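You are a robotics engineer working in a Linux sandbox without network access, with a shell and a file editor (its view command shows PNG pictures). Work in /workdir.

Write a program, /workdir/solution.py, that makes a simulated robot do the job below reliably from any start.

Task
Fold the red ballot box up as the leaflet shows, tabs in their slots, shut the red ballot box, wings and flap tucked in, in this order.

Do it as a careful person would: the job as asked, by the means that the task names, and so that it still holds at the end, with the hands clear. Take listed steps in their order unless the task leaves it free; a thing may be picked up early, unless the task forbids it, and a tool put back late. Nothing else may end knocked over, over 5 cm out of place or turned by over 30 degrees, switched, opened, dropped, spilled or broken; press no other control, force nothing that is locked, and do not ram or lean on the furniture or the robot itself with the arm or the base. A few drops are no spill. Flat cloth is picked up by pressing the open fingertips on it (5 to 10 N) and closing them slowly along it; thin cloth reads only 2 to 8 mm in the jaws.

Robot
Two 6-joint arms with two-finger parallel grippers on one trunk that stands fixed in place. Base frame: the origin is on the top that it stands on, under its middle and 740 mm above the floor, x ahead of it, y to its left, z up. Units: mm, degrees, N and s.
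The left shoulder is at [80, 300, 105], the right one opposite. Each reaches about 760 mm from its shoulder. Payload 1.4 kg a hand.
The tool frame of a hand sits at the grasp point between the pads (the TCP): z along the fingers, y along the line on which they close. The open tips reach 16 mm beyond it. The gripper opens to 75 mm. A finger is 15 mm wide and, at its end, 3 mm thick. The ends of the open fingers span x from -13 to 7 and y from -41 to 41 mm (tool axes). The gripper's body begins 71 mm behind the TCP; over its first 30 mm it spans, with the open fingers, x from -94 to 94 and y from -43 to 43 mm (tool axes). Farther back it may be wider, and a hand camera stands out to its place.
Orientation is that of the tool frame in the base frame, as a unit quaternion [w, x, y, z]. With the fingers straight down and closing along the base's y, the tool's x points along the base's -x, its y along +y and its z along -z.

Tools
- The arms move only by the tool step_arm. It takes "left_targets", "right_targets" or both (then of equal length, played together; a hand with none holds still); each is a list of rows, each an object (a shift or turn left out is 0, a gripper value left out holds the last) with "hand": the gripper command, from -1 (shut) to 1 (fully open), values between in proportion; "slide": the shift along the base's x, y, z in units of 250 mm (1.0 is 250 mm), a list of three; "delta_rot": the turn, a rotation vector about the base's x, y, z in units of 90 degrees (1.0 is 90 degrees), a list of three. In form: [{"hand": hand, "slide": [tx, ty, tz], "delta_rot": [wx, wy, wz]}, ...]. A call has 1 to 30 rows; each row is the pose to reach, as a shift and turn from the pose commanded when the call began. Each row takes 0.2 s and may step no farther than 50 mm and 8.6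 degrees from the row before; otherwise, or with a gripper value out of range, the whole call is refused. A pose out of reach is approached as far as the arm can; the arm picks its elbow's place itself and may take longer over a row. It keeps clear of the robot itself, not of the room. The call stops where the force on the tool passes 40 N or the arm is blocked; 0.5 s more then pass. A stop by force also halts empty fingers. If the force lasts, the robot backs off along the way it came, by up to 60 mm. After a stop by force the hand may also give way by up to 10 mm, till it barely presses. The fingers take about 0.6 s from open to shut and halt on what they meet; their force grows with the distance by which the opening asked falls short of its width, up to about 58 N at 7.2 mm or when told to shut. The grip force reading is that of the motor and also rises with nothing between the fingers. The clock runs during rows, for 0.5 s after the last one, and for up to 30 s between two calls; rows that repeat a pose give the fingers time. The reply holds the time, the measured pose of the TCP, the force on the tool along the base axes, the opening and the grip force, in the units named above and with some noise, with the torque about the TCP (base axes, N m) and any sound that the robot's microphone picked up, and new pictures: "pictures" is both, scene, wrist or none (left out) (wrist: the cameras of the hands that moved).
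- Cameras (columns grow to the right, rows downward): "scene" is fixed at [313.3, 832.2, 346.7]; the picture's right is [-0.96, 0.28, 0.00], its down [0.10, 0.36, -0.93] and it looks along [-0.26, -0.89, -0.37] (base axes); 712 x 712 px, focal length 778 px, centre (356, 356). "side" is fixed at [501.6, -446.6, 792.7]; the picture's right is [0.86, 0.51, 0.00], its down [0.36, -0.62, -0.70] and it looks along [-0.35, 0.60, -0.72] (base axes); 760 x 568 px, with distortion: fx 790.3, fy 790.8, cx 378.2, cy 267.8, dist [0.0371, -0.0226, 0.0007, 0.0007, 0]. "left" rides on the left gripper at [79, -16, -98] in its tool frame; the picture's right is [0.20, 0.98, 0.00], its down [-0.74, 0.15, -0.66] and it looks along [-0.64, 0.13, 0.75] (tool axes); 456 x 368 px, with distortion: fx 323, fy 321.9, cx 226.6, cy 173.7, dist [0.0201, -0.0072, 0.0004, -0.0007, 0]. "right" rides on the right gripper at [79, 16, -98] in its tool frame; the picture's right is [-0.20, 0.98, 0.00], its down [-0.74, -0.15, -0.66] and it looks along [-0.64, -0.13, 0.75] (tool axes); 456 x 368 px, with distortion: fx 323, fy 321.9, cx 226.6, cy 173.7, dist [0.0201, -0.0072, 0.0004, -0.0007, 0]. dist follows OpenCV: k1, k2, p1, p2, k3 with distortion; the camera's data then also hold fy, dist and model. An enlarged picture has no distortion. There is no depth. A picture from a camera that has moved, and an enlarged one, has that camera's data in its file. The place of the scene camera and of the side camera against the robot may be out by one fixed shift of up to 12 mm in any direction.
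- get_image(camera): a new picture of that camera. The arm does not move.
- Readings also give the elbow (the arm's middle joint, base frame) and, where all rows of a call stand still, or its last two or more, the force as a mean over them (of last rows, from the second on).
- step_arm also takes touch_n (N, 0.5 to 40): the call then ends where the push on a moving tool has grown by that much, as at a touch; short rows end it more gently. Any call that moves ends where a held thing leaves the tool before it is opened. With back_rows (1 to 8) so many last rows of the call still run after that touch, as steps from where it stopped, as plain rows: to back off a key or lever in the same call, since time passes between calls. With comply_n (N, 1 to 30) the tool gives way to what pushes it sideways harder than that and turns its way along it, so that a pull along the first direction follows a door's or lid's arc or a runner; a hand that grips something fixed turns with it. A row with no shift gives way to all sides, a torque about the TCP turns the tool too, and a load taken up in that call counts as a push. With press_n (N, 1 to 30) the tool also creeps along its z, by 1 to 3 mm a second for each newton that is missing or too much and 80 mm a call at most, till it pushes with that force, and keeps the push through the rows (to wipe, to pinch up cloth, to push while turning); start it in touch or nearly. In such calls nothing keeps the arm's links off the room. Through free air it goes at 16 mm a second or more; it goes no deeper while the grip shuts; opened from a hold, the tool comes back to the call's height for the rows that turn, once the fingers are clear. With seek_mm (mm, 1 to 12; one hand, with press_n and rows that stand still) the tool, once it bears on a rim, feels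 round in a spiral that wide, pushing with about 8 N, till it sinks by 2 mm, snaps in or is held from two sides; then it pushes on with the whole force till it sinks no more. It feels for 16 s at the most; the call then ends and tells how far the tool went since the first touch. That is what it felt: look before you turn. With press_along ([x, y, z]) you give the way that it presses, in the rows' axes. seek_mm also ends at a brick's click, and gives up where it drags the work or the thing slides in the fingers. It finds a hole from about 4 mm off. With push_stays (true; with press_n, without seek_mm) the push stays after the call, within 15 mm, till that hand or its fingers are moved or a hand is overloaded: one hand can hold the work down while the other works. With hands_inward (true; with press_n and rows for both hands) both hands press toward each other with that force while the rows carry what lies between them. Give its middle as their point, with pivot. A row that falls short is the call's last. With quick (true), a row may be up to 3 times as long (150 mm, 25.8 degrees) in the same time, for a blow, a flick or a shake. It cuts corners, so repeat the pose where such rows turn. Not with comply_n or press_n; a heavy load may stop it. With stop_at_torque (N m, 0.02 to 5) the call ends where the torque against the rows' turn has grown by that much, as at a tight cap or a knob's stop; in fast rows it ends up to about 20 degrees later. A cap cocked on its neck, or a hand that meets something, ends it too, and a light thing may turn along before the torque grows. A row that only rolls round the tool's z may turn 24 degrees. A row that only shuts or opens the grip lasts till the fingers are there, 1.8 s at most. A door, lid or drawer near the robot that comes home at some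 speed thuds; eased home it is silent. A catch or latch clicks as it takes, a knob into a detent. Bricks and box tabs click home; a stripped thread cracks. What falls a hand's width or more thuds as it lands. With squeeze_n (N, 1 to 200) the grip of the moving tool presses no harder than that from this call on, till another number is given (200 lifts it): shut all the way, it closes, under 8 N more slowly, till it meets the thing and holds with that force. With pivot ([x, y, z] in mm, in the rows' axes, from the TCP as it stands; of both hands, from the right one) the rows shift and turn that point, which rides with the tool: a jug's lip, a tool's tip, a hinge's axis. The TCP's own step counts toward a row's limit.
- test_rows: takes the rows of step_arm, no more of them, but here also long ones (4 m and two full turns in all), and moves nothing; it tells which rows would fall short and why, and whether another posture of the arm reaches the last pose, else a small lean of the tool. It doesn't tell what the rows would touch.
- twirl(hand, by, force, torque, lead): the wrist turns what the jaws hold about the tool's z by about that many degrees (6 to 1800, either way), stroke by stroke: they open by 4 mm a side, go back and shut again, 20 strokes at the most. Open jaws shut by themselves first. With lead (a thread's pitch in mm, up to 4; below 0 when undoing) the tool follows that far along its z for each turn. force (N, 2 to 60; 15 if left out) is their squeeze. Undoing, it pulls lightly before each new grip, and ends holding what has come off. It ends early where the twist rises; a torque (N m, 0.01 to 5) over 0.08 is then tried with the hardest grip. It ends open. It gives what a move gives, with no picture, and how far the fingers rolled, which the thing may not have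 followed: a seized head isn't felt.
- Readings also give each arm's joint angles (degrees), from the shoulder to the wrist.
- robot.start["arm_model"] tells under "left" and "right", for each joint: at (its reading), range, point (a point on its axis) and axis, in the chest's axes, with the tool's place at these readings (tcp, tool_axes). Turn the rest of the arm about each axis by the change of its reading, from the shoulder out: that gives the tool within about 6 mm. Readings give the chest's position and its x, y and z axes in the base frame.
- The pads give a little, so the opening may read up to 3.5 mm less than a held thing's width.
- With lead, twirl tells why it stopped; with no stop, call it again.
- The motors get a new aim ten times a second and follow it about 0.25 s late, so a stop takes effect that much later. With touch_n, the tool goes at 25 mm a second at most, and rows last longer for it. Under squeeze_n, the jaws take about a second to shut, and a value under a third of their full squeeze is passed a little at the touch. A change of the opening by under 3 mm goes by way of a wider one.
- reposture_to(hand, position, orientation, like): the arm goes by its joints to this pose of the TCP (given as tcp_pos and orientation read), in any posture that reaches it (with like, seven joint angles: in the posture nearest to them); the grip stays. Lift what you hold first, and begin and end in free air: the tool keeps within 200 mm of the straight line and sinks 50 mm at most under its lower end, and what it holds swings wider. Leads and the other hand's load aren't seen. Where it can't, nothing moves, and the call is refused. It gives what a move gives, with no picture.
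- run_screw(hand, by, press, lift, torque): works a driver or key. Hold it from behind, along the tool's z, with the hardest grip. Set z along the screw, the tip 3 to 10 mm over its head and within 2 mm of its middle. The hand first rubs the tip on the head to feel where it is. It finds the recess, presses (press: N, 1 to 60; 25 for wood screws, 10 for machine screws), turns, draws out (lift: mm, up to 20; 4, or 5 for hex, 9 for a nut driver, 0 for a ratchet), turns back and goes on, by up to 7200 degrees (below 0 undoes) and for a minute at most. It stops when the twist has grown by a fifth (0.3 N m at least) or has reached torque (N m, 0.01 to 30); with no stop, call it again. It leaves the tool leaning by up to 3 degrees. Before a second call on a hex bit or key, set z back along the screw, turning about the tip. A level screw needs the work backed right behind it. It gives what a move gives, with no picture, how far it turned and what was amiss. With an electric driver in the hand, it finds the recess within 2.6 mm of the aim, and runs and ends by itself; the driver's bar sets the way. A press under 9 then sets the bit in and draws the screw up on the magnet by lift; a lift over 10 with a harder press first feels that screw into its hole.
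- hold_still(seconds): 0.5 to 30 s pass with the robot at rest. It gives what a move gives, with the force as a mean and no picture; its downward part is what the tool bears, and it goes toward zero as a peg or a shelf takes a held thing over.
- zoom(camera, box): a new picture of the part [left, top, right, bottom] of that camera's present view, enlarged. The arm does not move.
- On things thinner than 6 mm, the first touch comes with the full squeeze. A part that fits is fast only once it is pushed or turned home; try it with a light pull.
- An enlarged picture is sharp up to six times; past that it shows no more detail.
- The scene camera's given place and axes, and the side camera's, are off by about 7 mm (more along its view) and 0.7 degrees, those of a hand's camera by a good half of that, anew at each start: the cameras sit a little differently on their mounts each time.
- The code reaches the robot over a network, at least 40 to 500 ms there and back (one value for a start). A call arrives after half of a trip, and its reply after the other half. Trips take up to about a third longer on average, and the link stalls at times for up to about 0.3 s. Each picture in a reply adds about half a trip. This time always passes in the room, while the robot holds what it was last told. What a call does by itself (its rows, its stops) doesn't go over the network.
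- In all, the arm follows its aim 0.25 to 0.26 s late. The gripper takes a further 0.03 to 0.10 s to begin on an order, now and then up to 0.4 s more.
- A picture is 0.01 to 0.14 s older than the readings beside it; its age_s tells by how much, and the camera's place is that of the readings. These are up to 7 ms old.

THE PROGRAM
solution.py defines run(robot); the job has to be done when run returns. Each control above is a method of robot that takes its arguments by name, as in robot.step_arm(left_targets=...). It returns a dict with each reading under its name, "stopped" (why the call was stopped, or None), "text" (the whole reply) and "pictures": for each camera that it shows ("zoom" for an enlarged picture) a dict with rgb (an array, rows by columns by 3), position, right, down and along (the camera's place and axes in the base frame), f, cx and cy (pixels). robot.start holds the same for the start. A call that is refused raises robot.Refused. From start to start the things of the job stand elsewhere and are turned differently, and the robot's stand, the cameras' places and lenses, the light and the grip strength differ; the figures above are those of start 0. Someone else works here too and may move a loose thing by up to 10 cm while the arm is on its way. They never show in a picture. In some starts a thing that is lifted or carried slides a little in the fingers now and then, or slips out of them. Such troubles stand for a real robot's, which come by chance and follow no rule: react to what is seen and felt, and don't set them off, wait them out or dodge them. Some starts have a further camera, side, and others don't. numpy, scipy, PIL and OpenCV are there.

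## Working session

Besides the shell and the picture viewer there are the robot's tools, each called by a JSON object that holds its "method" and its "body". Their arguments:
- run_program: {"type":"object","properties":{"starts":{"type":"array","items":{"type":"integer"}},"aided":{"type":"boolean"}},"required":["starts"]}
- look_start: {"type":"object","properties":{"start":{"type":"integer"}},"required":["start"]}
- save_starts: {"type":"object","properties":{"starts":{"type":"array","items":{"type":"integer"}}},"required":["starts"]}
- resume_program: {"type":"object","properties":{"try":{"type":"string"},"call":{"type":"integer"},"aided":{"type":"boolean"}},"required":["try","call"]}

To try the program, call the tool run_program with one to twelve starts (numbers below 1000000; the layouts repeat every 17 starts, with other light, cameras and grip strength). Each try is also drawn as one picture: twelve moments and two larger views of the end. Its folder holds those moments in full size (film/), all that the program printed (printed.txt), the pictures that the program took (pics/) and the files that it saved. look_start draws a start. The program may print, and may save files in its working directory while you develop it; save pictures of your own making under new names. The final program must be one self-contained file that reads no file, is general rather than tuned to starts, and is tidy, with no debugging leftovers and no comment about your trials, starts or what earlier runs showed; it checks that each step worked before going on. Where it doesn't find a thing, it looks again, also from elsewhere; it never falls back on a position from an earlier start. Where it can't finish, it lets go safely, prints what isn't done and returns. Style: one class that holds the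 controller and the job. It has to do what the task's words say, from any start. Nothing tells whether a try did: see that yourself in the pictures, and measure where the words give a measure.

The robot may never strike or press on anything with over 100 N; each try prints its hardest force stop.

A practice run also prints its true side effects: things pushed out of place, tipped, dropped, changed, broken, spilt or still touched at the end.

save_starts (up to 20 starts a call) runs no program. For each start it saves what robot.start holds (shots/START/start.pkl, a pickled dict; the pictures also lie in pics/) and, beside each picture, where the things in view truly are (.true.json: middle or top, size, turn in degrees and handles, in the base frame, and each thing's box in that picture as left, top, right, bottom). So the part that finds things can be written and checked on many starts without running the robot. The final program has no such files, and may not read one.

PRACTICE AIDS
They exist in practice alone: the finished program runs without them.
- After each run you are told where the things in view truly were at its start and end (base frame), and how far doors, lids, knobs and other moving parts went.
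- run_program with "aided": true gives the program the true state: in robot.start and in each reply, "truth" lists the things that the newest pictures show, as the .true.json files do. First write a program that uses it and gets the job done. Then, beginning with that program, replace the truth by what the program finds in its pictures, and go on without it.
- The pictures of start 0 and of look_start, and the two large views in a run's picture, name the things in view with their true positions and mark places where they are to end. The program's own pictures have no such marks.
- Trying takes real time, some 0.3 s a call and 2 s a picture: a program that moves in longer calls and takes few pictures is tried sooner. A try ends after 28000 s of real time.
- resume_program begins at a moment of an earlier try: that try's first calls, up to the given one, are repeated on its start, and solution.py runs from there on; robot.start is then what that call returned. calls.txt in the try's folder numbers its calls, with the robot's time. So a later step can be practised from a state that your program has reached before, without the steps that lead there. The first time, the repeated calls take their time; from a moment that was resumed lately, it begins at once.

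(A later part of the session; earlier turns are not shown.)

```bash
cd /workdir; wc -l dev/*.py
```

```text
   424 dev/a_geo.py
   219 dev/b_vis.py
    85 dev/base.py
   622 dev/c_ctl.py
    26 dev/cal1.py
    33 dev/cal2.py
    32 dev/cal3.py
   678 dev/d_job.py
    49 dev/data.py
   132 dev/devkit.py
    32 dev/dry.py
     9 dev/exp.py
     9 dev/exp_full.py
     9 dev/exp_main.py
  1952 dev/final_077.py
    15 dev/geo.py
    39 dev/kin.py
    17 dev/mont.py
    33 dev/off.py
    60 dev/old_drag.py
    19 dev/rect.py
  1938 dev/solution_062.py
  2014 dev/solution_074.py
     9 dev/t_find.py
   165 dev/vis.py
  8620 total
```

View /workdir/runs/077_start110/film.png

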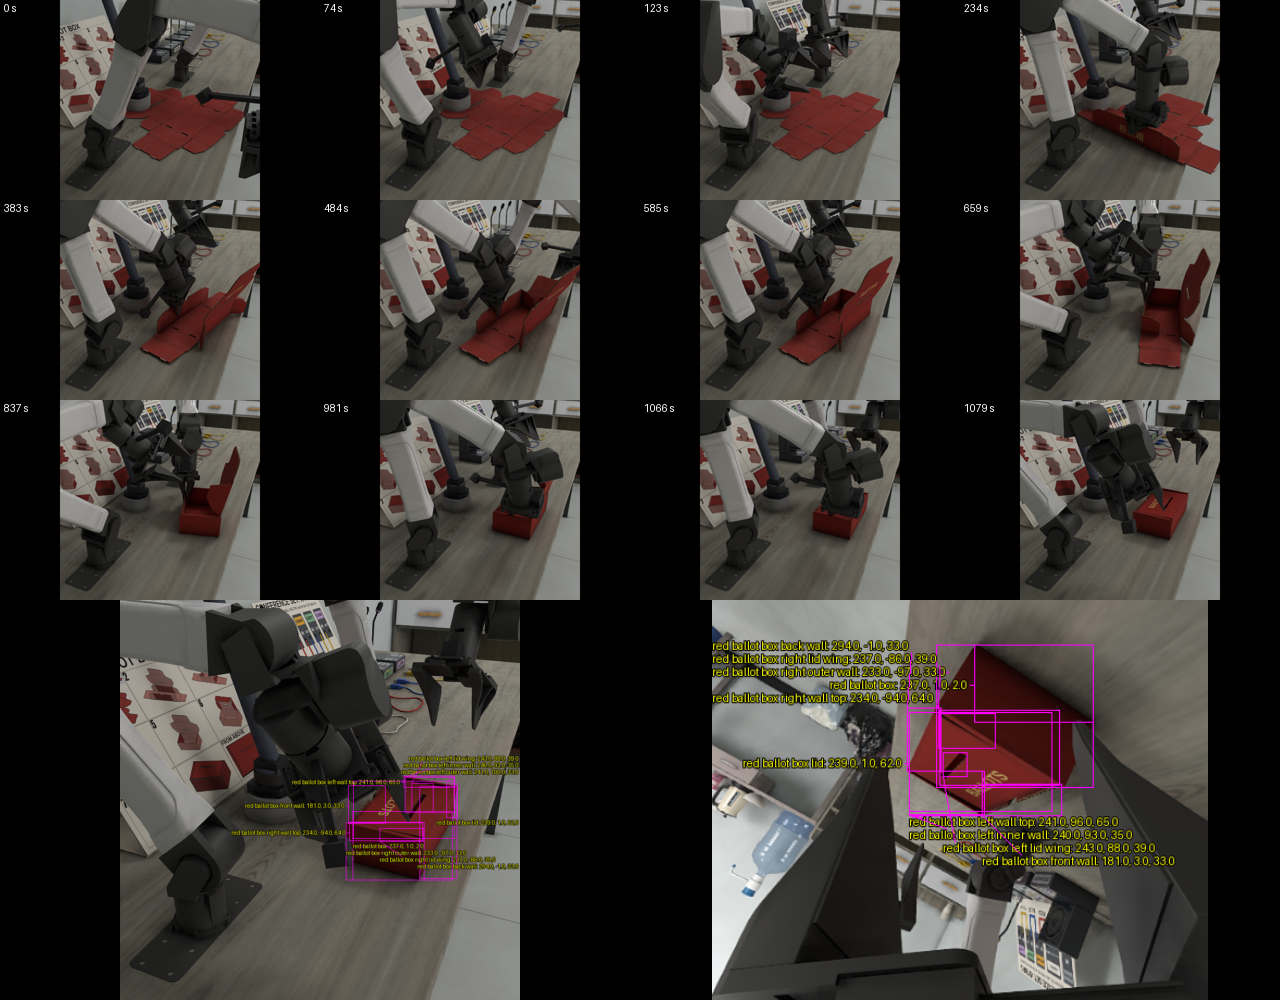

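```bash
cd /workdir; sed -n 1,330p dev/d_job.py
```

```text
    # ------------------------------------------------------------ pressing and pushing

    def press(self, hand, aim):
        """Brings the shut fingers down on an aim and presses with its push."""
        self.travel(hand, self.moved(aim, (0, 0, 20)))
        self.move(7, hold=1, **{hand: self.moved(aim, (0, 0, -2), 0.2)})
        self.move(12, hold=2, **{hand: self.moved(aim, (0, 0, -2), 1)})

    def here(self, hand, grip=None):
        """The aim at which a hand stays where it is, without load."""
        return self.aim(self.tip(hand), self.box_axes().T @ self.pose(hand)[1], grip=grip)

    def lift_off(self, hand, by=(0, 0, 30)):
        self.move(20, **{hand: [self.here(hand), self.moved(self.here(hand), by)]})
        self.presser = None if self.presser == hand else self.presser

    def withdraw(self):
        """Lets go of everything and draws each hand back along its fingers."""
        order = sorted(HANDS, key=lambda h: (h in (self.holder, self.presser), -self.clearance(h)))
        self.holder = self.presser = None
        for hand in order:
            gripping = self.grip[hand] < self.opening(hand) - 1
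            here = self.here(hand, min(75, self.opening(hand) + 25 * gripping))
            with suppress(Unfinished):
                if self.clearance(hand) < 40:
                    self.move(hold=3, **{hand: here})
                    self.move(15, **{hand: self.moved(self.backed(here, 50), (0, 0, 10))})
            with suppress(Unfinished):
                self.travel(hand, HOME)

    def clearance(self, hand):
        """How far a hand is from the card."""
        return card_distance(panel_frames(self.box), hand_skin(self.pose(hand), self.opening(hand))[:, :3]).min()

    def pin_floor(self, hand, points, way, push, enough=20):
        """Presses the floor down at one of some points, clear of the other hand's way and of what that folds."""
        ways = ([self.aim((*point, 2 * HALF + 6 * abs(r[2, 0])), r, push, 0, angles=angles, touch=["floor"])
                 for angles in ({}, zip(NAMES[1:], way[-1].state[6:]))]
                for r, point in product(tool_turns((0, 20, 35, 45)), points))
        pin = self.roomiest(hand, ways, self.sweep(OTHER[hand], way[-3:]), enough)
        self.give_way(OTHER[hand], pin)
        self.press(hand, pin[0])

    def push_aim(self, crease, angle, panel, point, r, angles=(), touch=()):
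        """The aim at which the shut fingers bear on a panel's outside, near a point, with a crease at an angle."""
        angles = {crease: angle, **dict(angles)}
        place, frame = self.spot(panel, (*point, 0), angles)
        skin = BLADE_SKIN @ r.T @ frame + (*point, 0)
        depth = skin[on_panel(INDEX[panel], skin[:, :2]), 2].max()
        _, hinge, (dx, dy), _ = PANELS[crease]
        lever = abs(np.subtract(point, hinge) @ (dy, -dx))
        force = MOMENT[crease.rstrip("+-")] / lever * np.clip((angle - self.angle(crease)) / 20, 0, 1)
        return self.aim(place - (depth + HALF) * frame[:, 2], r, force * frame[:, 2], 0, angles=angles,
                        touch=[panel, *touch])

    def expect(self, angles):
        """Notes where creases should now be; the next look tells where they are."""
        self.box = self.state(angles)

    # ------------------------------------------------------------ the front wall

    def find_table_edge(self):
        """Feels for the table's far edge, beside the blank."""
        hand = "right" if self.box[1] > 0 else "left"
        frames, near, far = panel_frames(self.box), 230.0, 430.0
        lines = [block(np.arange(near + 40, far, 10), (y,), (0,)) for y in SIGN[hand] * np.arange(120, 400, 10)]
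        y = next(line[0, 1] for line in lines if card_distance(frames, line).min() > 22)
        r = self.box_axes().T @ axes((0.15, 0, -1), (0, SIGN[hand], 0))
        for _ in range(4):
            x = (near + far) / 2
            aim = self.aim(self.to_box(np.array([x, y, 15])), r, grip=0)
            self.give_way(OTHER[hand], [aim])
            self.travel(hand, aim, margin=10)
            self.move(6, hold=2, **{hand: self.moved(aim, (0, 0, -27))})
            near, far = (x, far) if self.pose(hand)[0][2] > -4.5 else (near, x)
            self.move(**{hand: aim})
        self.edge = far + 4

    def drag_ways(self, hand, stations):
        """Ways on which the shut fingers slide the blank along, by the part that lies toward their arm."""
        yaw = np.mean(stations, 0)[3]
        end, side = SIGN[hand] * np.sign([sind(yaw), cosd(yaw)])
        if abs(sind(yaw)) > 0.6:
            points = np.array([(135, 25), (135, -35), (80, -25), (80, -90), (125, 90), (30, -35)]) * (end, 1)
            tilt = (0, end)
        else:
            points, tilt = [(x, y) for y in ((175, 90) if side > 0 else (-85, -30)) for x in (0, 60, -60)], (-side, 0)
        for point, lean, roll in product(points, (8, 22), (90, 270, 45, 135, 225, 315, 0, 180)):
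            r, point = turn(*lean * np.array(tilt)) @ turn(z=roll) @ DOWN, np.array([*point, 0])
            places = np.array([box[:3] + turn(z=box[3]) @ point for box in stations])
            along = unit(places[-1] - places[0] + 1e-6)
            if places[:, 0].max() < self.edge - 25:
                yield [self.aim(point + (0, 0, 1 + 6 * abs(r[2, 0])), r, 3.5 * along @ turn(z=box[3]) - (0, 0, 11), 0,
                                box=box, touch=NAMES) for box in stations]

    def drag_blank(self, goal):
        """Presses on both ends of the flat blank and slides it along the table, toward (x, y, yaw)."""
        change = self.change_to(goal)
        share = 1 / max(1, np.linalg.norm(change[:2]) / 130, abs(change[3]) / 40)
        stations = self.stations((self.box[:4] + share * change)[[0, 1, 3]], 0)
        near = "left" if self.box[1] > 0 else "right"
        far, ways = OTHER[near], {near: self.roomiest(near, self.drag_ways(near, stations), NO_ARM)}
        ways[far] = self.roomiest(far, self.drag_ways(far, stations), self.sweep(near, ways[near]))
        self.give_way(far, ways[near])
        for hand, way in ways.items():
            start = self.moved(way[0], (0, 0, 0))
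            start.load = (way[0].load[0] * (0, 0, 1), start.load[1])
            self.press(hand, start)
        goals = {h: self.pose(h)[0] + way[-1].pose[0] - way[0].pose[0] for h, way in ways.items()}
        self.move(10, hold=2, **ways)
        self.box[:4] = stations[-1]
        for _ in range(3):
            lack = {h: (goals[h] - self.pose(h)[0]) @ self.box_axes() * (1, 1, 0) for h in HANDS}
            if max(map(np.linalg.norm, lack.values())) < 4:
                break
            ways = {h: [self.moved(way[-1], lack[h].clip(-20, 20), 1)] for h, way in ways.items()}
            self.move(10, hold=2, **ways)
        self.move(hold=1, **{h: self.here(h) for h in HANDS})
        self.move(**{h: self.moved(self.here(h), (0, 0, 35)) for h in HANDS})

    def overhang_lack(self, hand):
        """How much farther the blank has to go for a finger to get under its front wall, beyond the table's edge."""
        return self.edge + 14 - self.to_base((-45 * SIGN[hand], -95, 0))[0]

    def pry_ways(self, x):
        """Ways on which the outer finger bears flat against the front wall's cut edge and turns up with it."""
        for r in blade_turns((0, 1, 0), (8,), (0, 6, -6)):
            way = []
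            for angle, up in ((0, -1), (22, 3), (42, 3.3)):
                place, frame = self.spot("front", (x, -119.3, -HALF), {"front": angle})
                way.append(self.aim(place, turn(x=-0.7 * angle) @ r, frame @ (0, 11, up), 30,
                                    (0, -15 * np.sign(r[1, 1]), 0), {"front": angle}, touch=["front"]))
            yield way

    def pry_front(self, hand):
        """Flicks the front wall off the table by friction, while the other hand keeps the floor down."""
        x = -45 * SIGN[hand]
        way = self.roomiest(hand, self.pry_ways(x), NO_ARM, 18)
        self.pin_floor(OTHER[hand], [(x, 12)], way, (0, -3, -19), 38)
        self.travel(hand, self.moved(way[0], (0, -12, 20)))
        offset = self.follow(hand, self.moved(way[0], (0, -12, 4)), 1.5, 3) * (1, 0, 1)
        self.move(6, hold=1, **{hand: self.moved(way[0], offset + (0, -11, -3))})
        self.move(8, hold=1, **{hand: self.moved(way[0], offset + (0, 0, -1), 1)})
        self.move(45, **{hand: [self.moved(a, offset * (1, 0, 0), 1) for a in way[1:]]})
        self.move(**{hand: [self.moved(way[-1], (0, y, 0)) for y in (-10, -55)]})
        self.expect({"front": 18})
        self.lift_off(OTHER[hand], (0, 0, 40))

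    def over_table(self, aim):
        """An aim drawn back along the fingers till their tips clear the table, unless they are beyond its edge."""
        (x, _, z), along = aim.pose[0], aim.pose[1][:, 2] @ self.box_axes()
        return aim if x > self.edge - 30 else self.moved(aim, along / along[2] * max(0, 4 - z), 1)

    def scoop_front(self, hand):
        """Gets under the front wall and folds it over, while the other hand keeps the floor down."""
        other, x, first = OTHER[hand], -45 * SIGN[hand], self.angle("front")
        stages = [(max(-4, first - 12), -110)]
        stages += [(a, min(-104, a / 6 - 112)) for a in (12, 30, 50, 70, 90, 110, 126, 138) if a > first - 8]
        ways = ([self.over_table(self.push_aim("front", a, "front", (x, y), r)) for a, y in stages]
                for r in blade_turns((0, 1, 0), (40, 46, 36) if first < 10 else (36, 30), (20, -20, 10, -10, 28, -28)))
        way = self.roomiest(hand, ([self.moved(w[0], (0, -25, z)) for z in (28, 0)] + w for w in ways), NO_ARM, 18)
        points = [p for p in product((x, 0, -x), (25, 40)) if self.to_base((*p, 0))[0] < self.edge - 35]
        self.pin_floor(other, points, way, (0, 0, -24 if self.edge < np.inf else -19))
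        self.travel(hand, way[0])
        self.follow(hand, way[1:], 2.5)
        self.move(**{hand: [self.moved(a, (0, 0, 0)) for a in way[-2:-5:-1]] + [self.moved(way[-4], (0, -35, 10))]})
        self.expect({"front": sprung(138)})
        self.lift_off(other, (0, 0, 40))

    def raise_front(self, hand):
        """Makes room for a finger under the front wall, at the table's edge if that is ahead, and folds it over."""
        if self.edge == np.inf and sind(self.box[3]) > 0.4 and not self.attempt:
            self.find_table_edge()
            self.look()
        if self.edge < np.inf:
            yaw = 90 + np.interp(self.edge, (320, 360), (30, 38)) * SIGN[hand]
            self.attain("the blank does not lie at the table's edge", (),
                        lambda: (abs(self.overhang_lack(hand)) < 10 and abs(self.box[3] - yaw) < 8
                                 and abs(self.box[1]) < 55),
                        lambda: self.drag_blank((self.edge - 90, np.clip(self.box[1], -25, 25), yaw)), 5)
        elif self.angle("front") < 10:
            goal = (197, 70 * SIGN[hand], 90 + 100 * SIGN[hand])
            self.attain("the blank could not be turned", (), lambda: self.stands_at(goal),
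                        lambda: self.drag_blank(goal), 7)
            self.attain("the front wall's edge could not be lifted", ["front"], lambda: self.angle("front") > 10,
                        lambda: self.pry_front(hand), 4)
        self.scoop_front(hand)

    # ------------------------------------------------------------ the front wall as a handle

    def change_to(self, goal):
        """The shift and turn (x, y, z, yaw) from the box's place to a goal (x, y, yaw)."""
        return np.array([*(goal[:2] - self.box[:2]), 0, (goal[2] - self.box[3] + 180) % 360 - 180])

    def stations(self, goal, bulge=0.3):
        """Places (x, y, z, yaw) of the box on its way to a goal; it keeps off the mast and the leaflet."""
        change, stations = self.change_to(goal), [self.box[:4].copy()]
        for t in np.linspace(0, 1, 2 + int(abs(change[3]) / 15))[1:]:
            box = self.box[:4] + t * change + (bulge * abs(change[3]) * sind(180 * t), 0, 0, 0)
            corners = placed(panel_frames(np.r_[box, self.box[4:]]), CORNERS)
            box[:2] += self.leaflet[:2] * min(0, self.off_leaflet(corners).min())
            stations.append(box)
        return stations

    def stands_at(self, goal):
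        lack = self.stations(goal)[-1] - self.box[:4]
        return np.linalg.norm(lack[:2]) < 12 and abs(lack[3]) < 5

    def carry_way(self, hand, stations, x, lean, need):
        """The aims of a grip on the front wall, for as many stations as it has room for."""
        best = []
        for side in (1, -1):
            way, r = [], axes((sind(lean), 0, -cosd(lean)), (side, 0, 0))
            for box in stations:
                aim = self.aim((x, -56.5, 24), r, grip=44, box=box, touch=["front"])
                aim.room = self.room(hand, [aim], NO_ARM)
                if aim.room < need:
                    break
                way.append(aim)
            best = max(best, way, key=lambda w: (len(w), min((a.room for a in w), default=0)))
        return best

    def take_hold(self, hand, aim):
        """Grips the front wall from above."""
        over = self.moved(aim, (0, -40 * cosd(self.angle("front")), 0))
        self.give_way(OTHER[hand], [over])
        self.travel(hand, self.moved(over, (0, 0, 55)))
        offset = self.follow(hand, over, 2.5, 2)
        self.move(hold=4, **{hand: self.moved(aim, offset, grip=0)})
        self.holder, self.handle = hand, (self.to_box(aim.pose[0]), self.box_axes().T @ aim.pose[1])
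        self.expect({"front": 90})

    def held_aim(self, box=None, lift=0.0, tilt=0.0, press=0.0):
        """The holding hand's aim for a place of the box, lifted, or tilted so that its + end rises."""
        (place, r), lean, pivot = self.handle, turn(y=-tilt), np.array([-98 * np.sign(tilt), 0, 0])
        return self.aim(pivot + lean @ (place - pivot) + (0, 0, lift), lean @ r, (0, 0, -press), 0, box=box)

    def carry(self, stations):
        """Slides the held box through some stations and sets it down."""
        way = [self.held_aim(box, 3) for box in stations]
        self.give_way(OTHER[self.holder], way)
        self.move(**{self.holder: way})
        self.box[:4] = stations[-1]
        self.follow(self.holder, self.held_aim(), 2.5, 2)
        self.move(**{self.holder: self.held_aim(press=4)})

    def let_go(self):
        """Releases the front wall, if it is held."""
        hand, self.holder = self.holder, None
        if hand:
            here = self.aim(self.tip(hand), self.handle[1], grip=44)
            self.give_way(OTHER[hand], [self.moved(here, (0, 0, 60))])
            self.move(hold=3, **{hand: here})
            self.move(**{hand: self.moved(here, (0, 0, 60))})
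            self.look()

    def holds(self, hand, x):
        """Whether a hand has the front wall in its fingers, at about x."""
        return self.holder == hand and self.opening(hand) > 1.0 and np.linalg.norm(self.tip(hand) - (x, -56.5, 24)) < 12

    def hold(self, hand, goal, x=0, lean=0):
        """Has a hand hold the box at a goal (x, y, yaw), by a leaning grip at x; changes grips if it must."""
        for need in (12, 12, 6, 0, 0, 0):
            stations = self.stations(goal)
            if not self.holds(hand, x):
                self.let_go()
                stations = self.stations(goal)
                way = self.carry_way(hand, stations, x, lean, 0 if self.stands_at(goal) else need)
                if len(way) < len(stations):
                    way = self.carry_way(hand, stations, 0, 0, max(need, 6))
                if not way:
                    break
                self.take_hold(hand, way[0])
                stations = stations[:len(way)]
            elif self.stands_at(goal):
                return
            self.carry(stations)
            self.look()
        raise Unfinished("the box could not be brought into place")

    def hold_for(self, hand):
        """Has the box held, lid away from the robot, so that a hand can work at the end on its side."""
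        s = SIGN[hand]
        goal = (208, -18 * s, -90 - 14 * s) if self.cramped else (238, -5 * s, -90 - 15 * s)
        if self.holder == hand:
            self.carry(self.stations(goal))
        self.hold(OTHER[hand], goal, 45 * s, -33 * s)

    # ------------------------------------------------------------ the back wall

    def back_ways(self, x):
        """Ways on which the shut fingers lift flap and lid, and then slide down to push the back wall over."""
        for r in blade_turns((0, -1, 0), (54, 48, 42)):
            way = [self.push_aim("back", a, "flap", (x, y), r)
                   for a, y in ((7, 274), (20, 270), (38, 266), (56, 262), (74, 258), (92, 250))
                   if a > self.angle("back") - 30]
            way += [self.push_aim("back", a, "lid", (x, y), r) for a, y in ((102, 200), (106, 145))]
            way += [self.moved(self.push_aim("back", a, "back", (x, 111), r, {"lid": min(0, 125 - a)}, ["lid"]),
                               (0, 0, 0), push)
                    for a, push in ((108, 1), (122, 1), (136, 2), (146, 4.5), (155 + 3 * self.attempt, 5.5))]
            yield [self.moved(way[0], (0, 30, z)) for z in (30, 0)] + way

    def raise_back(self, hand):
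        """One hand tilts the blank, then keeps it down; the other gets under the flap and folds the back wall over."""
        other, end = OTHER[hand], -SIGN[hand]
        if self.holder:
            self.let_go()
        self.hold(hand, (200, -110 * end, 90 - 96 * end) if self.cramped else (205, -95 * end, 90 - 105 * end))
        way = self.roomiest(other, self.back_ways(52 * end))
        self.travel(other, way[0])
        if self.angle("back") < 20:
            self.follow(hand, self.held_aim(tilt=12 * end), 3, 2, free=(0, 0, 1))
        self.follow(other, way[1:3], 3, 1)
        self.move(**{hand: self.held_aim()})
        here, self.holder = self.aim(self.tip(hand), self.handle[1], grip=44), None
        self.move(hold=3, **{hand: here})
        self.move(**{hand: self.moved(here, (0, 0, 60))})
        upright, aslant = (self.aim((48 * end, -22, 2), turn(x=lean) @ axes((0, 0, -1), (-end, 0, 0)), (0, 0, -20), 0,
                                    touch=["floor"]) for lean in (8, 38))
        self.press(hand, upright)
        self.follow(other, way[3:-5], 8, 0)
        self.move(10, **{hand: aslant})
        self.follow(other, way[-5:], 2)
        self.move(**{other: [self.moved(a, (0, 0, 0)) for a in way[:-6:-2]] + [self.moved(way[-5], (0, 60, 10))]})
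        self.expect({"front": 66, "back": sprung(148), "lid": -8, "back ear+": -12, "back ear-": -12})
        self.move(10, **{hand: upright})
        self.lift_off(hand, (0, 0, 80))

    # ------------------------------------------------------------ ears and side walls
```

```bash
cd /workdir; sed -n 330,678p dev/d_job.py
```

```text
    # ------------------------------------------------------------ ears and side walls

    def ear_ways(self, wall, end, goal):
        """Ways to push an ear round to an angle, while the leaning hand goes from one heading to another."""
        name, side = f"{wall} ear{MARK[end]}", 1 if wall == "back" else -1
        first, touch = self.angle(name) - 12, ["floor", "outer" + MARK[end]]
        for lean, (start, stop), roll in product((40, 50, 30, 60), ((-12, 40), (15, 40), (0, 0)), range(0, 360, 45)):
            way = [self.push_aim(name, angle, name, (134 * end, 76 * side),
                                 turn(z=-end * side * heading) @ turn(y=end * lean) @ turn(z=roll) @ DOWN, (), touch)
                   for angle, heading in np.linspace((first, start), (goal, stop), 2 + int((goal - first) / 26))]
            yield [self.backed(way[0], 40)] + way

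    def fold_ear(self, hand, wall):
        """Folds an ear far in, to spring back to a right angle; one that is bent back is first brought forward."""
        end = -SIGN[hand]
        name = f"{wall} ear{MARK[end]}"
        self.hold_for(hand)
        for goal in (45, 162) if self.angle(name) < -12 else (162,):
            way = self.roomiest(hand, self.ear_ways(wall, end, goal), enough=16 if goal < 90 else 9)
            self.travel(hand, way[0])
            self.follow(hand, way[1:], 2)
            self.expect({name: sprung(goal) - 6})
            back = [self.moved(a, (0, 0, 0)) for a in way[::-1] if a.state[STATE[name]] > self.angle(name) - 28]
            self.move(12, **{hand: back + [self.backed(back[-1], 50)]})

    def fold_ears(self, hand):
        """Folds in both ears at a hand's end; work on one may drag the other back."""
        ears = side_panels(-SIGN[hand])[3:]
        for ear, other in (ears, ears[::-1]) * 2:
            self.attain(f"the {ear[:-1]} is not folded in", [ear, other], lambda: self.angle(ear) > 77,
                        lambda: self.fold_ear(hand, ear.split()[0]))

    def side_ways(self, end):
        """Ways on which the shut fingers lift a side wall by its far end."""
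        outer, inner = "outer" + MARK[end], "inner" + MARK[end]
        for y, r in product((0, 30, -30), blade_turns((-end, 0, 0), (54, 48, 42))):
            way = [self.push_aim(outer, a, inner, (x * end, y), r)
                   for a, x in ((9, 216), (28, 213), (50, 210), (72, 208), (92, 205))]
            yield [self.moved(way[0], (30 * end, 0, z)) for z in (30, 0)] + way

    def raise_side(self, hand):
        """The holding hand tilts the box; the other gets under the side wall and folds it up."""
        end = -SIGN[hand]
        self.fold_ears(hand)
        self.hold_for(hand)
        way = self.roomiest(hand, self.side_ways(end), enough=18)
        self.travel(hand, way[0])
        self.follow(self.holder, self.held_aim(tilt=8 * end), 3, 2, free=(0, 0, 1))
        self.follow(hand, way[1:3], 3, 1)
        self.move(**{self.holder: self.held_aim(press=4)})
        self.follow(hand, way[3:], 3, 1)
        self.move(**{hand: [self.moved(a, (12 * end, 0, -8)) for a in way[:-4:-1]]
                     + [self.moved(way[-3], (45 * end, 0, -10))]})
        self.expect({"outer" + MARK[end]: 42, "top" + MARK[end]: 4})

    def nudge_back(self, hand):
        """Pushes the back wall upright by its wing, so that its ears lie low enough for the side walls."""
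        end = -SIGN[hand]
        wing = "wing" + MARK[end]
        self.hold_for(hand)
        ways = ([self.push_aim("back", a, wing, (122 * end, 186), r, angles, ["lid"])
                 for a, angles in ((self.angle("back") - 10, {}), (85, {}), (96, {"lid": 4, wing: 4}))]
                for back, slant, roll in product((20, 8, -4), (50, 65, 35), range(0, 360, 45))
                for r in [turn(x=-back) @ turn(y=end * slant) @ turn(z=roll) @ DOWN])
        way = self.roomiest(hand, ways, enough=18)
        self.travel(hand, way[0])
        self.follow(hand, way[1:], 4, 1)
        self.move(**{hand: [self.moved(a, (0, 0, 0)) for a in way[::-1]]})
        self.expect({"back": 85, "lid": -4})

    def roll_ways(self, end):
        """Ways on which one finger takes the inner wall round; a stage is the outer wall's angle, roll and lean."""
        outer, top, inner = (name + MARK[end] for name in ("outer", "top", "inner"))
        first, rolled = self.angle(outer), self.angle(top) + self.angle(inner)
        stages = [(first - 14, 0, 38), (62, 10, 36), (82, 18, 32), (90, 38, 26), (90, 62, 22), (90, 86, 20),
                  (90, 108, 16), (90, 130, 10), (90, 150, 3), (90, 166, 0), (90, 180, 0)]
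        for slant, y in product((8, 16, 24, 0), (-14, -26, -2)):
            def aim(place, lean, push, grip, finger, angles):
                r = turn(x=slant) @ turn(y=end * lean) @ axes((0, 0, -1), (0, -1, 0))
                return self.aim(place, r, push, grip, (0, finger * end * np.sign(r[0, 1]) * grip / 2, 0), angles,
                                touch=[*side_panels(end), "floor"])

            way = []
            if rolled > 70:  # curled over already: the outer finger sets the wall upright first
                way = [aim((end * (x + 63 * cosd(wall)), y, 36), 30, (0, 0, 0), 75, 1, {outer: wall})
                       for x, wall in ((108, first), (100, 90))]
            for wall, roll, lean in stages[np.clip(int(rolled - 10) // 20 + 2, 7, 9) * len(way) // 2:]:
                angles = {outer: wall, top: roll / 2, inner: roll / 2}
                place, frame = self.spot(inner, (214 * end, y, -HALF), angles)
                grip = 70 if roll < 90 else (100.5 - end * place[0]) / cosd(lean)
                push = (MOMENT["inner"] / 50 * frame[:, 2] * min(1, (roll + 1) / 18) if roll < 90
                        else (-2.5 * end, 0, -2.4 * sind(roll)))
                way.append(aim(place, lean, push, grip, -1, angles))
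            yield [self.moved(way[0], (25 * end, 0, 0))] + way

    def roll_side(self, hand):
        """One finger rolls the inner wall over the ears, while the other backs the outer wall."""
        end = -SIGN[hand]
        self.hold_for(hand)
        way, self.rolling = self.roomiest(hand, self.roll_ways(end), enough=18), end
        self.travel(hand, way[0])
        rising = 5 if len(way) > 9 else 3
        offset = self.follow(hand, way[1:rising], 9, 0)
        self.follow(hand, way[rising:-1], 2, 0, offset)
        self.seat_tabs(hand, end, way[-1])

    def seat_tabs(self, hand, end, last):
        """Pinches the double wall and bears down, ever harder till the tabs click; then presses its top home."""
        upright, y = self.box_axes().T @ last.pose[1], self.to_box(last.pose[0])[1]

        def bear(grip, press=0.0, z=28, step=5):
            with suppress(Unfinished):
                self.move(step, hold=2, **{hand: self.aim((95 * end, y, z), upright, (0, 0, -press), grip)})
            self.trace(hand, last, np.zeros(3), np.ones(3) * press)

        self.expect(zip(side_panels(end), ROLLED))
        for loose in (10.2, 10.8):
            bear(7, step=25)
            bear(7, 20)
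            harder = 20 + np.clip(0.85 * (31 - self.force(hand)[2]), 0, 14)
            for grip, press, step in ((7, harder, 5), (7, 22, 25), (loose, 22, 5)):
                if end not in self.seated:
                    bear(grip, press, step=step)
            bear(None, z=self.tip(hand)[2], step=25)
            bear(15, z=24, step=25)
            if end in self.seated:
                break
        self.move(hold=1, **{hand: [self.aim((95 * end, y, z), upright, grip=30) for z in (28, 30, 95)]})
        self.press(hand, self.roomiest(hand, self.top_ways(end), enough=18)[0])
        self.lift_off(hand)

    def top_ways(self, end):
        """Ways to press on the top of a side wall."""
        for lean, slant, side in product((0, 10), (0, 15, -15), (1, -1)):
            r = turn(x=slant) @ turn(y=end * lean) @ axes((0, 0, -1), (side, 0, 0))
            yield [self.aim((93 * end, 0, 66), r, (0, 0, -24), 0, touch=side_panels(end))]

    def fold_side(self, hand):
        """Folds the end of the box on a hand's side."""
        end = -SIGN[hand]
        outer, top, inner, *ears = side_panels(end)
        self.attain("a side wall is not raised", [outer, *ears], lambda: self.angle(outer) > 28,
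                    lambda: self.raise_side(hand))
        self.attain("the back wall is not upright", ["back"],
                    lambda: self.angle("back") > 84 - 3 * self.attempt or self.seated, lambda: self.nudge_back(hand))
        self.attain("the tabs are not in their slots", [outer, top, inner],
                    lambda: end in self.seated, lambda: self.roll_side(hand), 4)
        self.rolling = None

    # ------------------------------------------------------------ wings, flap and lid

    def wing_ways(self, end):
        """Ways in from the side of the upright lid; the finger bears low on the wing, lest the lid give way instead.

        A stage gives the place on the lid, the opening, the wing's angle and the push on it."""
        wing, upright = "wing" + MARK[end], {"back": 91, "lid": self.angle("lid") + 6}
        origin, lid = self.spot("lid", (0, 0, 0), upright)
        roomy = ((155, 158, -28, 56, 0, 0), (124, 151, -22, 56, 0, 0), (122, 151, 12, 56, 19, 2))
        tight = ((128, 155, -30, 10, 0, 0), (124, 151, -20, 10, 0, 0), (122, 151, 12, 40, 19, 2))
        stages = ((109, 153, 26, 56, 50, 2.8), (90, 156, 34, 56, 86, 3), (70, 160, 33, 48, 116, 3),
                  (59, 160, 25, 34, 138, 2), (54, 160, 10.5, 11, 165, 0), (54, 160, 22, 27, 161, 0),
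                  (54, 160, 36, 41, 140, 0), (56, 160, 50, 55, 120, 0), (62, 160, 68, 74, 95, 0))
        for way_in, slant in product((roomy, tight), (52, 60, 44)):
            r = lid @ axes((-end * sind(slant), -cosd(slant), 0), (0, 1, 0))
            yield [self.aim(origin + lid @ (x * end, y, z), r, lid @ (-end * sind(angle), 0, cosd(angle)) * force, grip,
                            (0, np.sign(r[:, 1] @ lid[:, 2]) * grip / 2, 0), {wing: angle, **upright},
                            touch=[wing, "lid"])
                   for x, y, z, grip, angle, force in way_in + stages]

    def fold_wing(self, hand):
        """Sweeps a wing round with one finger, pinches it toward the lid and lets it spring back."""
        end = -SIGN[hand]
        self.hold_for(hand)
        way = self.roomiest(hand, self.wing_ways(end), enough=14)
        self.travel(hand, way[0])
        offset = self.follow(hand, way[1:7], 3, 2)
        self.follow(hand, way[7], 99, 0, offset)
        self.move(6, **{hand: [self.moved(a, offset) for a in way[8:]]})
        self.move(**{hand: self.moved(way[-1], (75 * end, 0, 45))})
        self.expect({"wing" + MARK[end]: 88, "back": 90})

    def pin_side(self, hand):
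        """Presses the box down by the top of a side wall, clear of the lid; sets the fingers anew if they have slid."""
        end, x = -SIGN[hand], 94
        if self.holder:
            self.carry(self.stations((238, 0, -90 + 2 * SIGN[hand])))
            self.let_go()
        for leeway in (3.5, 3.5, 4.5, 6, 8):
            if self.presser == hand:
                slid = end * self.tip(hand)[0] - 88  # under this load the fingers read some millimetres inward
                if abs(slid) < leeway and self.tip(hand)[2] > 62:
                    return
                x = np.clip(x - 1.5 * np.sign(slid), 91, 97)
                self.lift_off(hand, (0, 0, 40))
                self.look()
            aim = self.aim((x * end, -5, 67), turn(y=end * 32) @ axes((0, 0, -1), (0, -1, 0)), (-3 * end, 0, -22), 0)
            self.travel(hand, self.moved(aim, (0, 0, 25)))
            offset = self.follow(hand, self.moved(aim, (0, 0, 5)), 1.2, 3) - (0, 0, 3)
            self.presser = hand
            for share in (0, 0.3, 1):
                if self.tip(hand)[2] > 58:
                    self.move(8, hold=2, **{hand: self.moved(aim, offset, share)})
            if self.tip(hand)[2] > 58:
                self.look()
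        raise Unfinished("the box could not be held down")

    def flap_ways(self, end):
        """Ways on which a hand grips the flap from above and bends it, with the lid leaning back."""
        lean, flap = self.angle("back") + self.angle("lid") - 90, self.angle("flap")
        stages = [(292, 40, lean, flap, 0), (250, 40, lean, flap, 0), (250, 0, lean, flap, 0), (250, 0, -8, 30, 2.5),
                  (250, 0, -15, 58, 3), (250, 0, -20, 84, 3), (250, 0, -20, 107, 3),
                  (250, 0, -16, 85, 1.5), (250, 0, -10, 58, 0), (250, 40, -10, 58, 0), (310, 40, -10, 58, 0)]
        for side, x, slant in product((-1, 1), (0, 20, -25), (30, 38, 44, 22)):
            way = []
            for y, grip, lean, angle, force in stages:
                angles = {"lid": 90 + lean - self.angle("back"), "flap": angle}
                place, frame = self.spot("flap", (end * (x - (y - 250) * sind(slant)), y, 0), angles)
                r = (frame @ turn(x=max(0, -lean - angle - 3))
                     @ axes((end * sind(slant), -cosd(slant), 0), (side * end, 0, 0)))
                way.append(self.aim(place, r, (0, force, -1), grip, angles=angles, touch=["flap"]))
            yield way

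    def crease_flap(self, hand):
        """Bends the flap well over and lets it spring back."""
        self.pin_side(OTHER[hand])
        way = self.roomiest(hand, self.flap_ways(SIGN[hand]), enough=18)
        self.travel(hand, way[0])
        offset = self.follow(hand, way[1], 2.5, 2)
        self.move(hold=4, **{hand: self.moved(way[2], offset)})
        self.follow(hand, way[3:7], 3, 2, offset, (0, 1, 0))
        self.move(hold=1, **{hand: [self.moved(a, offset, 1) for a in way[7:9]]})
        self.move(hold=3, **{hand: self.moved(way[9], offset)})
        self.move(**{hand: self.moved(way[10], offset)})
        self.expect({"flap": 55})

    def rise(self):
        """The lid's angle over the level."""
        return 180 - self.angle("back") - self.angle("lid")

    def lid_ways(self, end, y, stages):
        """Ways on which the rear finger takes the lid down.

        A stage gives the back wall's angle, the lid's rise, the flap's angle, the opening, and the push on each."""
        for slant, side in product((25, 35, 12), (1, -1)):
            way = []
            for back, rise, flap, grip, on_lid, on_flap in stages:
                angles = {"back": back, "lid": 180 - back - rise, "flap": flap}
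                r = turn(x=np.clip(90 - rise, 0, 30)) @ turn(y=-end * slant) @ axes((0, 0, -1), (side, 0, 0))
                place, lid = self.spot("lid", (20 * end, y, -HALF), angles)
                push = on_lid * lid[:, 2] + on_flap * self.spot("flap", (0, 0, 0), angles)[1][:, 2]
                corner = (-6 * np.sign(r[2, 0]), np.sign(r[1, 1]) * (grip / 2 if grip else -2), 0)
                way.append(self.aim(place, r, push, grip, corner, angles, touch=["lid", "flap", "front"]))
            yield [self.moved(way[0], (0, 0, 55))] + way

    def crease_lid(self, hand):
        """Takes the lid nearly down and lets it come back."""
        self.pin_side(OTHER[hand])
        back, first, flap = self.angle("back"), self.rise(), self.angle("flap")
        stages = [(back, first + 9, flap, 0, 0, 0)] + [(89, a, flap, 0, 2.4, 0) for a in (76, 54, 32, 10) if a < first]
        way = self.roomiest(hand, self.lid_ways(SIGN[hand], 212, stages), enough=18)
        self.travel(hand, way[0])
        self.move(**{hand: way[1]})
        self.follow(hand, way[2:], 2.5, 2, free=(0, 1, 1))
        self.move(12, **{hand: [self.moved(a, (0, 0, 8)) for a in way[:-4:-1]]})
        self.expect({"lid": sprung(80)})

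    def shut_lid(self, hand):
        """The rear finger takes the lid down, while the front one bends the flap in behind the front wall.

        The fingers then open little by little, lest the flap spring out; the last push draws the back wall upright."""
        self.pin_side(OTHER[hand])
        flap = self.angle("flap")
        wide = np.interp(flap, (59, 69), (75, 55))  # so that the front finger lands on the flap, not beyond its end
        stages = [(self.angle("back"), self.rise() + 16, flap, wide, 0, 0), (89, 34, flap, wide, 1, 0),
                  (88, 33, 76, min(wide, 62), 0.5, 2), (86, 33, 90, 50, 0.5, 3), (83, 33, 112, 36, 1.2, 3),
                  (83, 27, 109, 36, 1.8, 3), (84, 21, 104, 36, 2, 3), (85, 20, 101, 45, 2, 1.5), (86, 20, 98, 55, 2, 0),
                  (86, 19, 97, 65, 2, 0), (86, 17, 96, 75, 2.2, 0), (86, 9, 92, 75, 2.8, 0), (86, -1, 86, 75, 5, 0),
                  (93, -1, 89, 75, 7, 0)]
        way = self.roomiest(hand, self.lid_ways(SIGN[hand], 202, stages), enough=18)
        self.travel(hand, way[0])
        self.move(**{hand: way[1]})
        offset = np.zeros(3)
        for aim in way[2:]:
            offset = self.follow(hand, aim, 2.5, 2, offset, (0, 1, 1))
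        self.lift_off(hand, (0, -25, 50))
        self.expect({"back": 89, "lid": 93, "flap": 86})

    # ------------------------------------------------------------ the job

    def attain(self, lack, creases, done, step, tries=3):
        """Repeats a step that moves some creases until a look shows it done."""
        for self.attempt in range(tries):
            if done():
                return
            try:
                step()
                self.look(creases)
            except Unfinished as trouble:
                print(f"Trouble: {trouble}.")
                self.withdraw()
                self.look(creases)
        if not done():
            raise Unfinished(lack)

    def survey_place(self):
        """Keeps off the space beyond a flap that points ahead, where the leaflet leans; gives the hand that begins."""
        away, right = self.box_axes()[:, 1], cosd(self.box[3]) > 0
        if away[0] > 0.4:
            self.leaflet = np.array([*away[:2], -0.5, away @ self.to_base((0, 300, 0))])
            right ^= abs(away[1]) > 0.3
        return "right" if right else "left"

    def fold_up(self, first):
        """Front wall, back wall, then at each end the ears and the side wall over them."""
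        self.attain("the front wall is not raised", ["front"], lambda: self.angle("front") > 55,
                    lambda: self.raise_front(first))
        self.attain("the back wall is not raised", ["back", "front", "lid", "back ear+", "back ear-"],
                    lambda: self.angle("back") > 83.5 - 1.5 * self.attempt,
                    lambda: self.raise_back(first))
        for hand in (OTHER[first], first):
            if -SIGN[hand] not in self.seated:
                self.fold_side(hand)

    def shut(self, first):
        """Wings, flap and lid; then the hands go clear and look at the result."""
        for hand in (first, OTHER[first]):
            wing = "wing" + MARK[-SIGN[hand]]
            self.attain("a wing is not folded in", [wing], lambda: self.angle(wing) > 84 - 2 * self.attempt,
                        lambda: self.fold_wing(hand))
        hand = OTHER[first]
        self.attain("the flap is not folded", ["flap"], lambda: self.angle("flap") > 42, lambda: self.crease_flap(hand))
        self.attain("the lid is not folded", ["lid"], lambda: self.rise() < 58, lambda: self.crease_lid(hand))
        self.attain("the lid is not shut", ["lid", "flap"], lambda: self.rise() < 4, lambda: self.shut_lid(hand))
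        self.lift_off(first, (-20 * SIGN[first], 0, 40))
        self.look(["lid"])
        if self.rise() > 10:
            raise Unfinished("the lid has not stayed shut")

    def work(self):
        """Does the whole job, or lets go and tells what is not done."""
        try:
            self.calibrate()
            first = self.survey_place()
            self.fold_up(first)
            self.shut(first)
            print("The ballot box is folded and shut.")
        except (Unfinished, ValueError) as trouble:
            self.withdraw()
            print(f"Not done, the ballot box is not folded and shut: {trouble}.")
```

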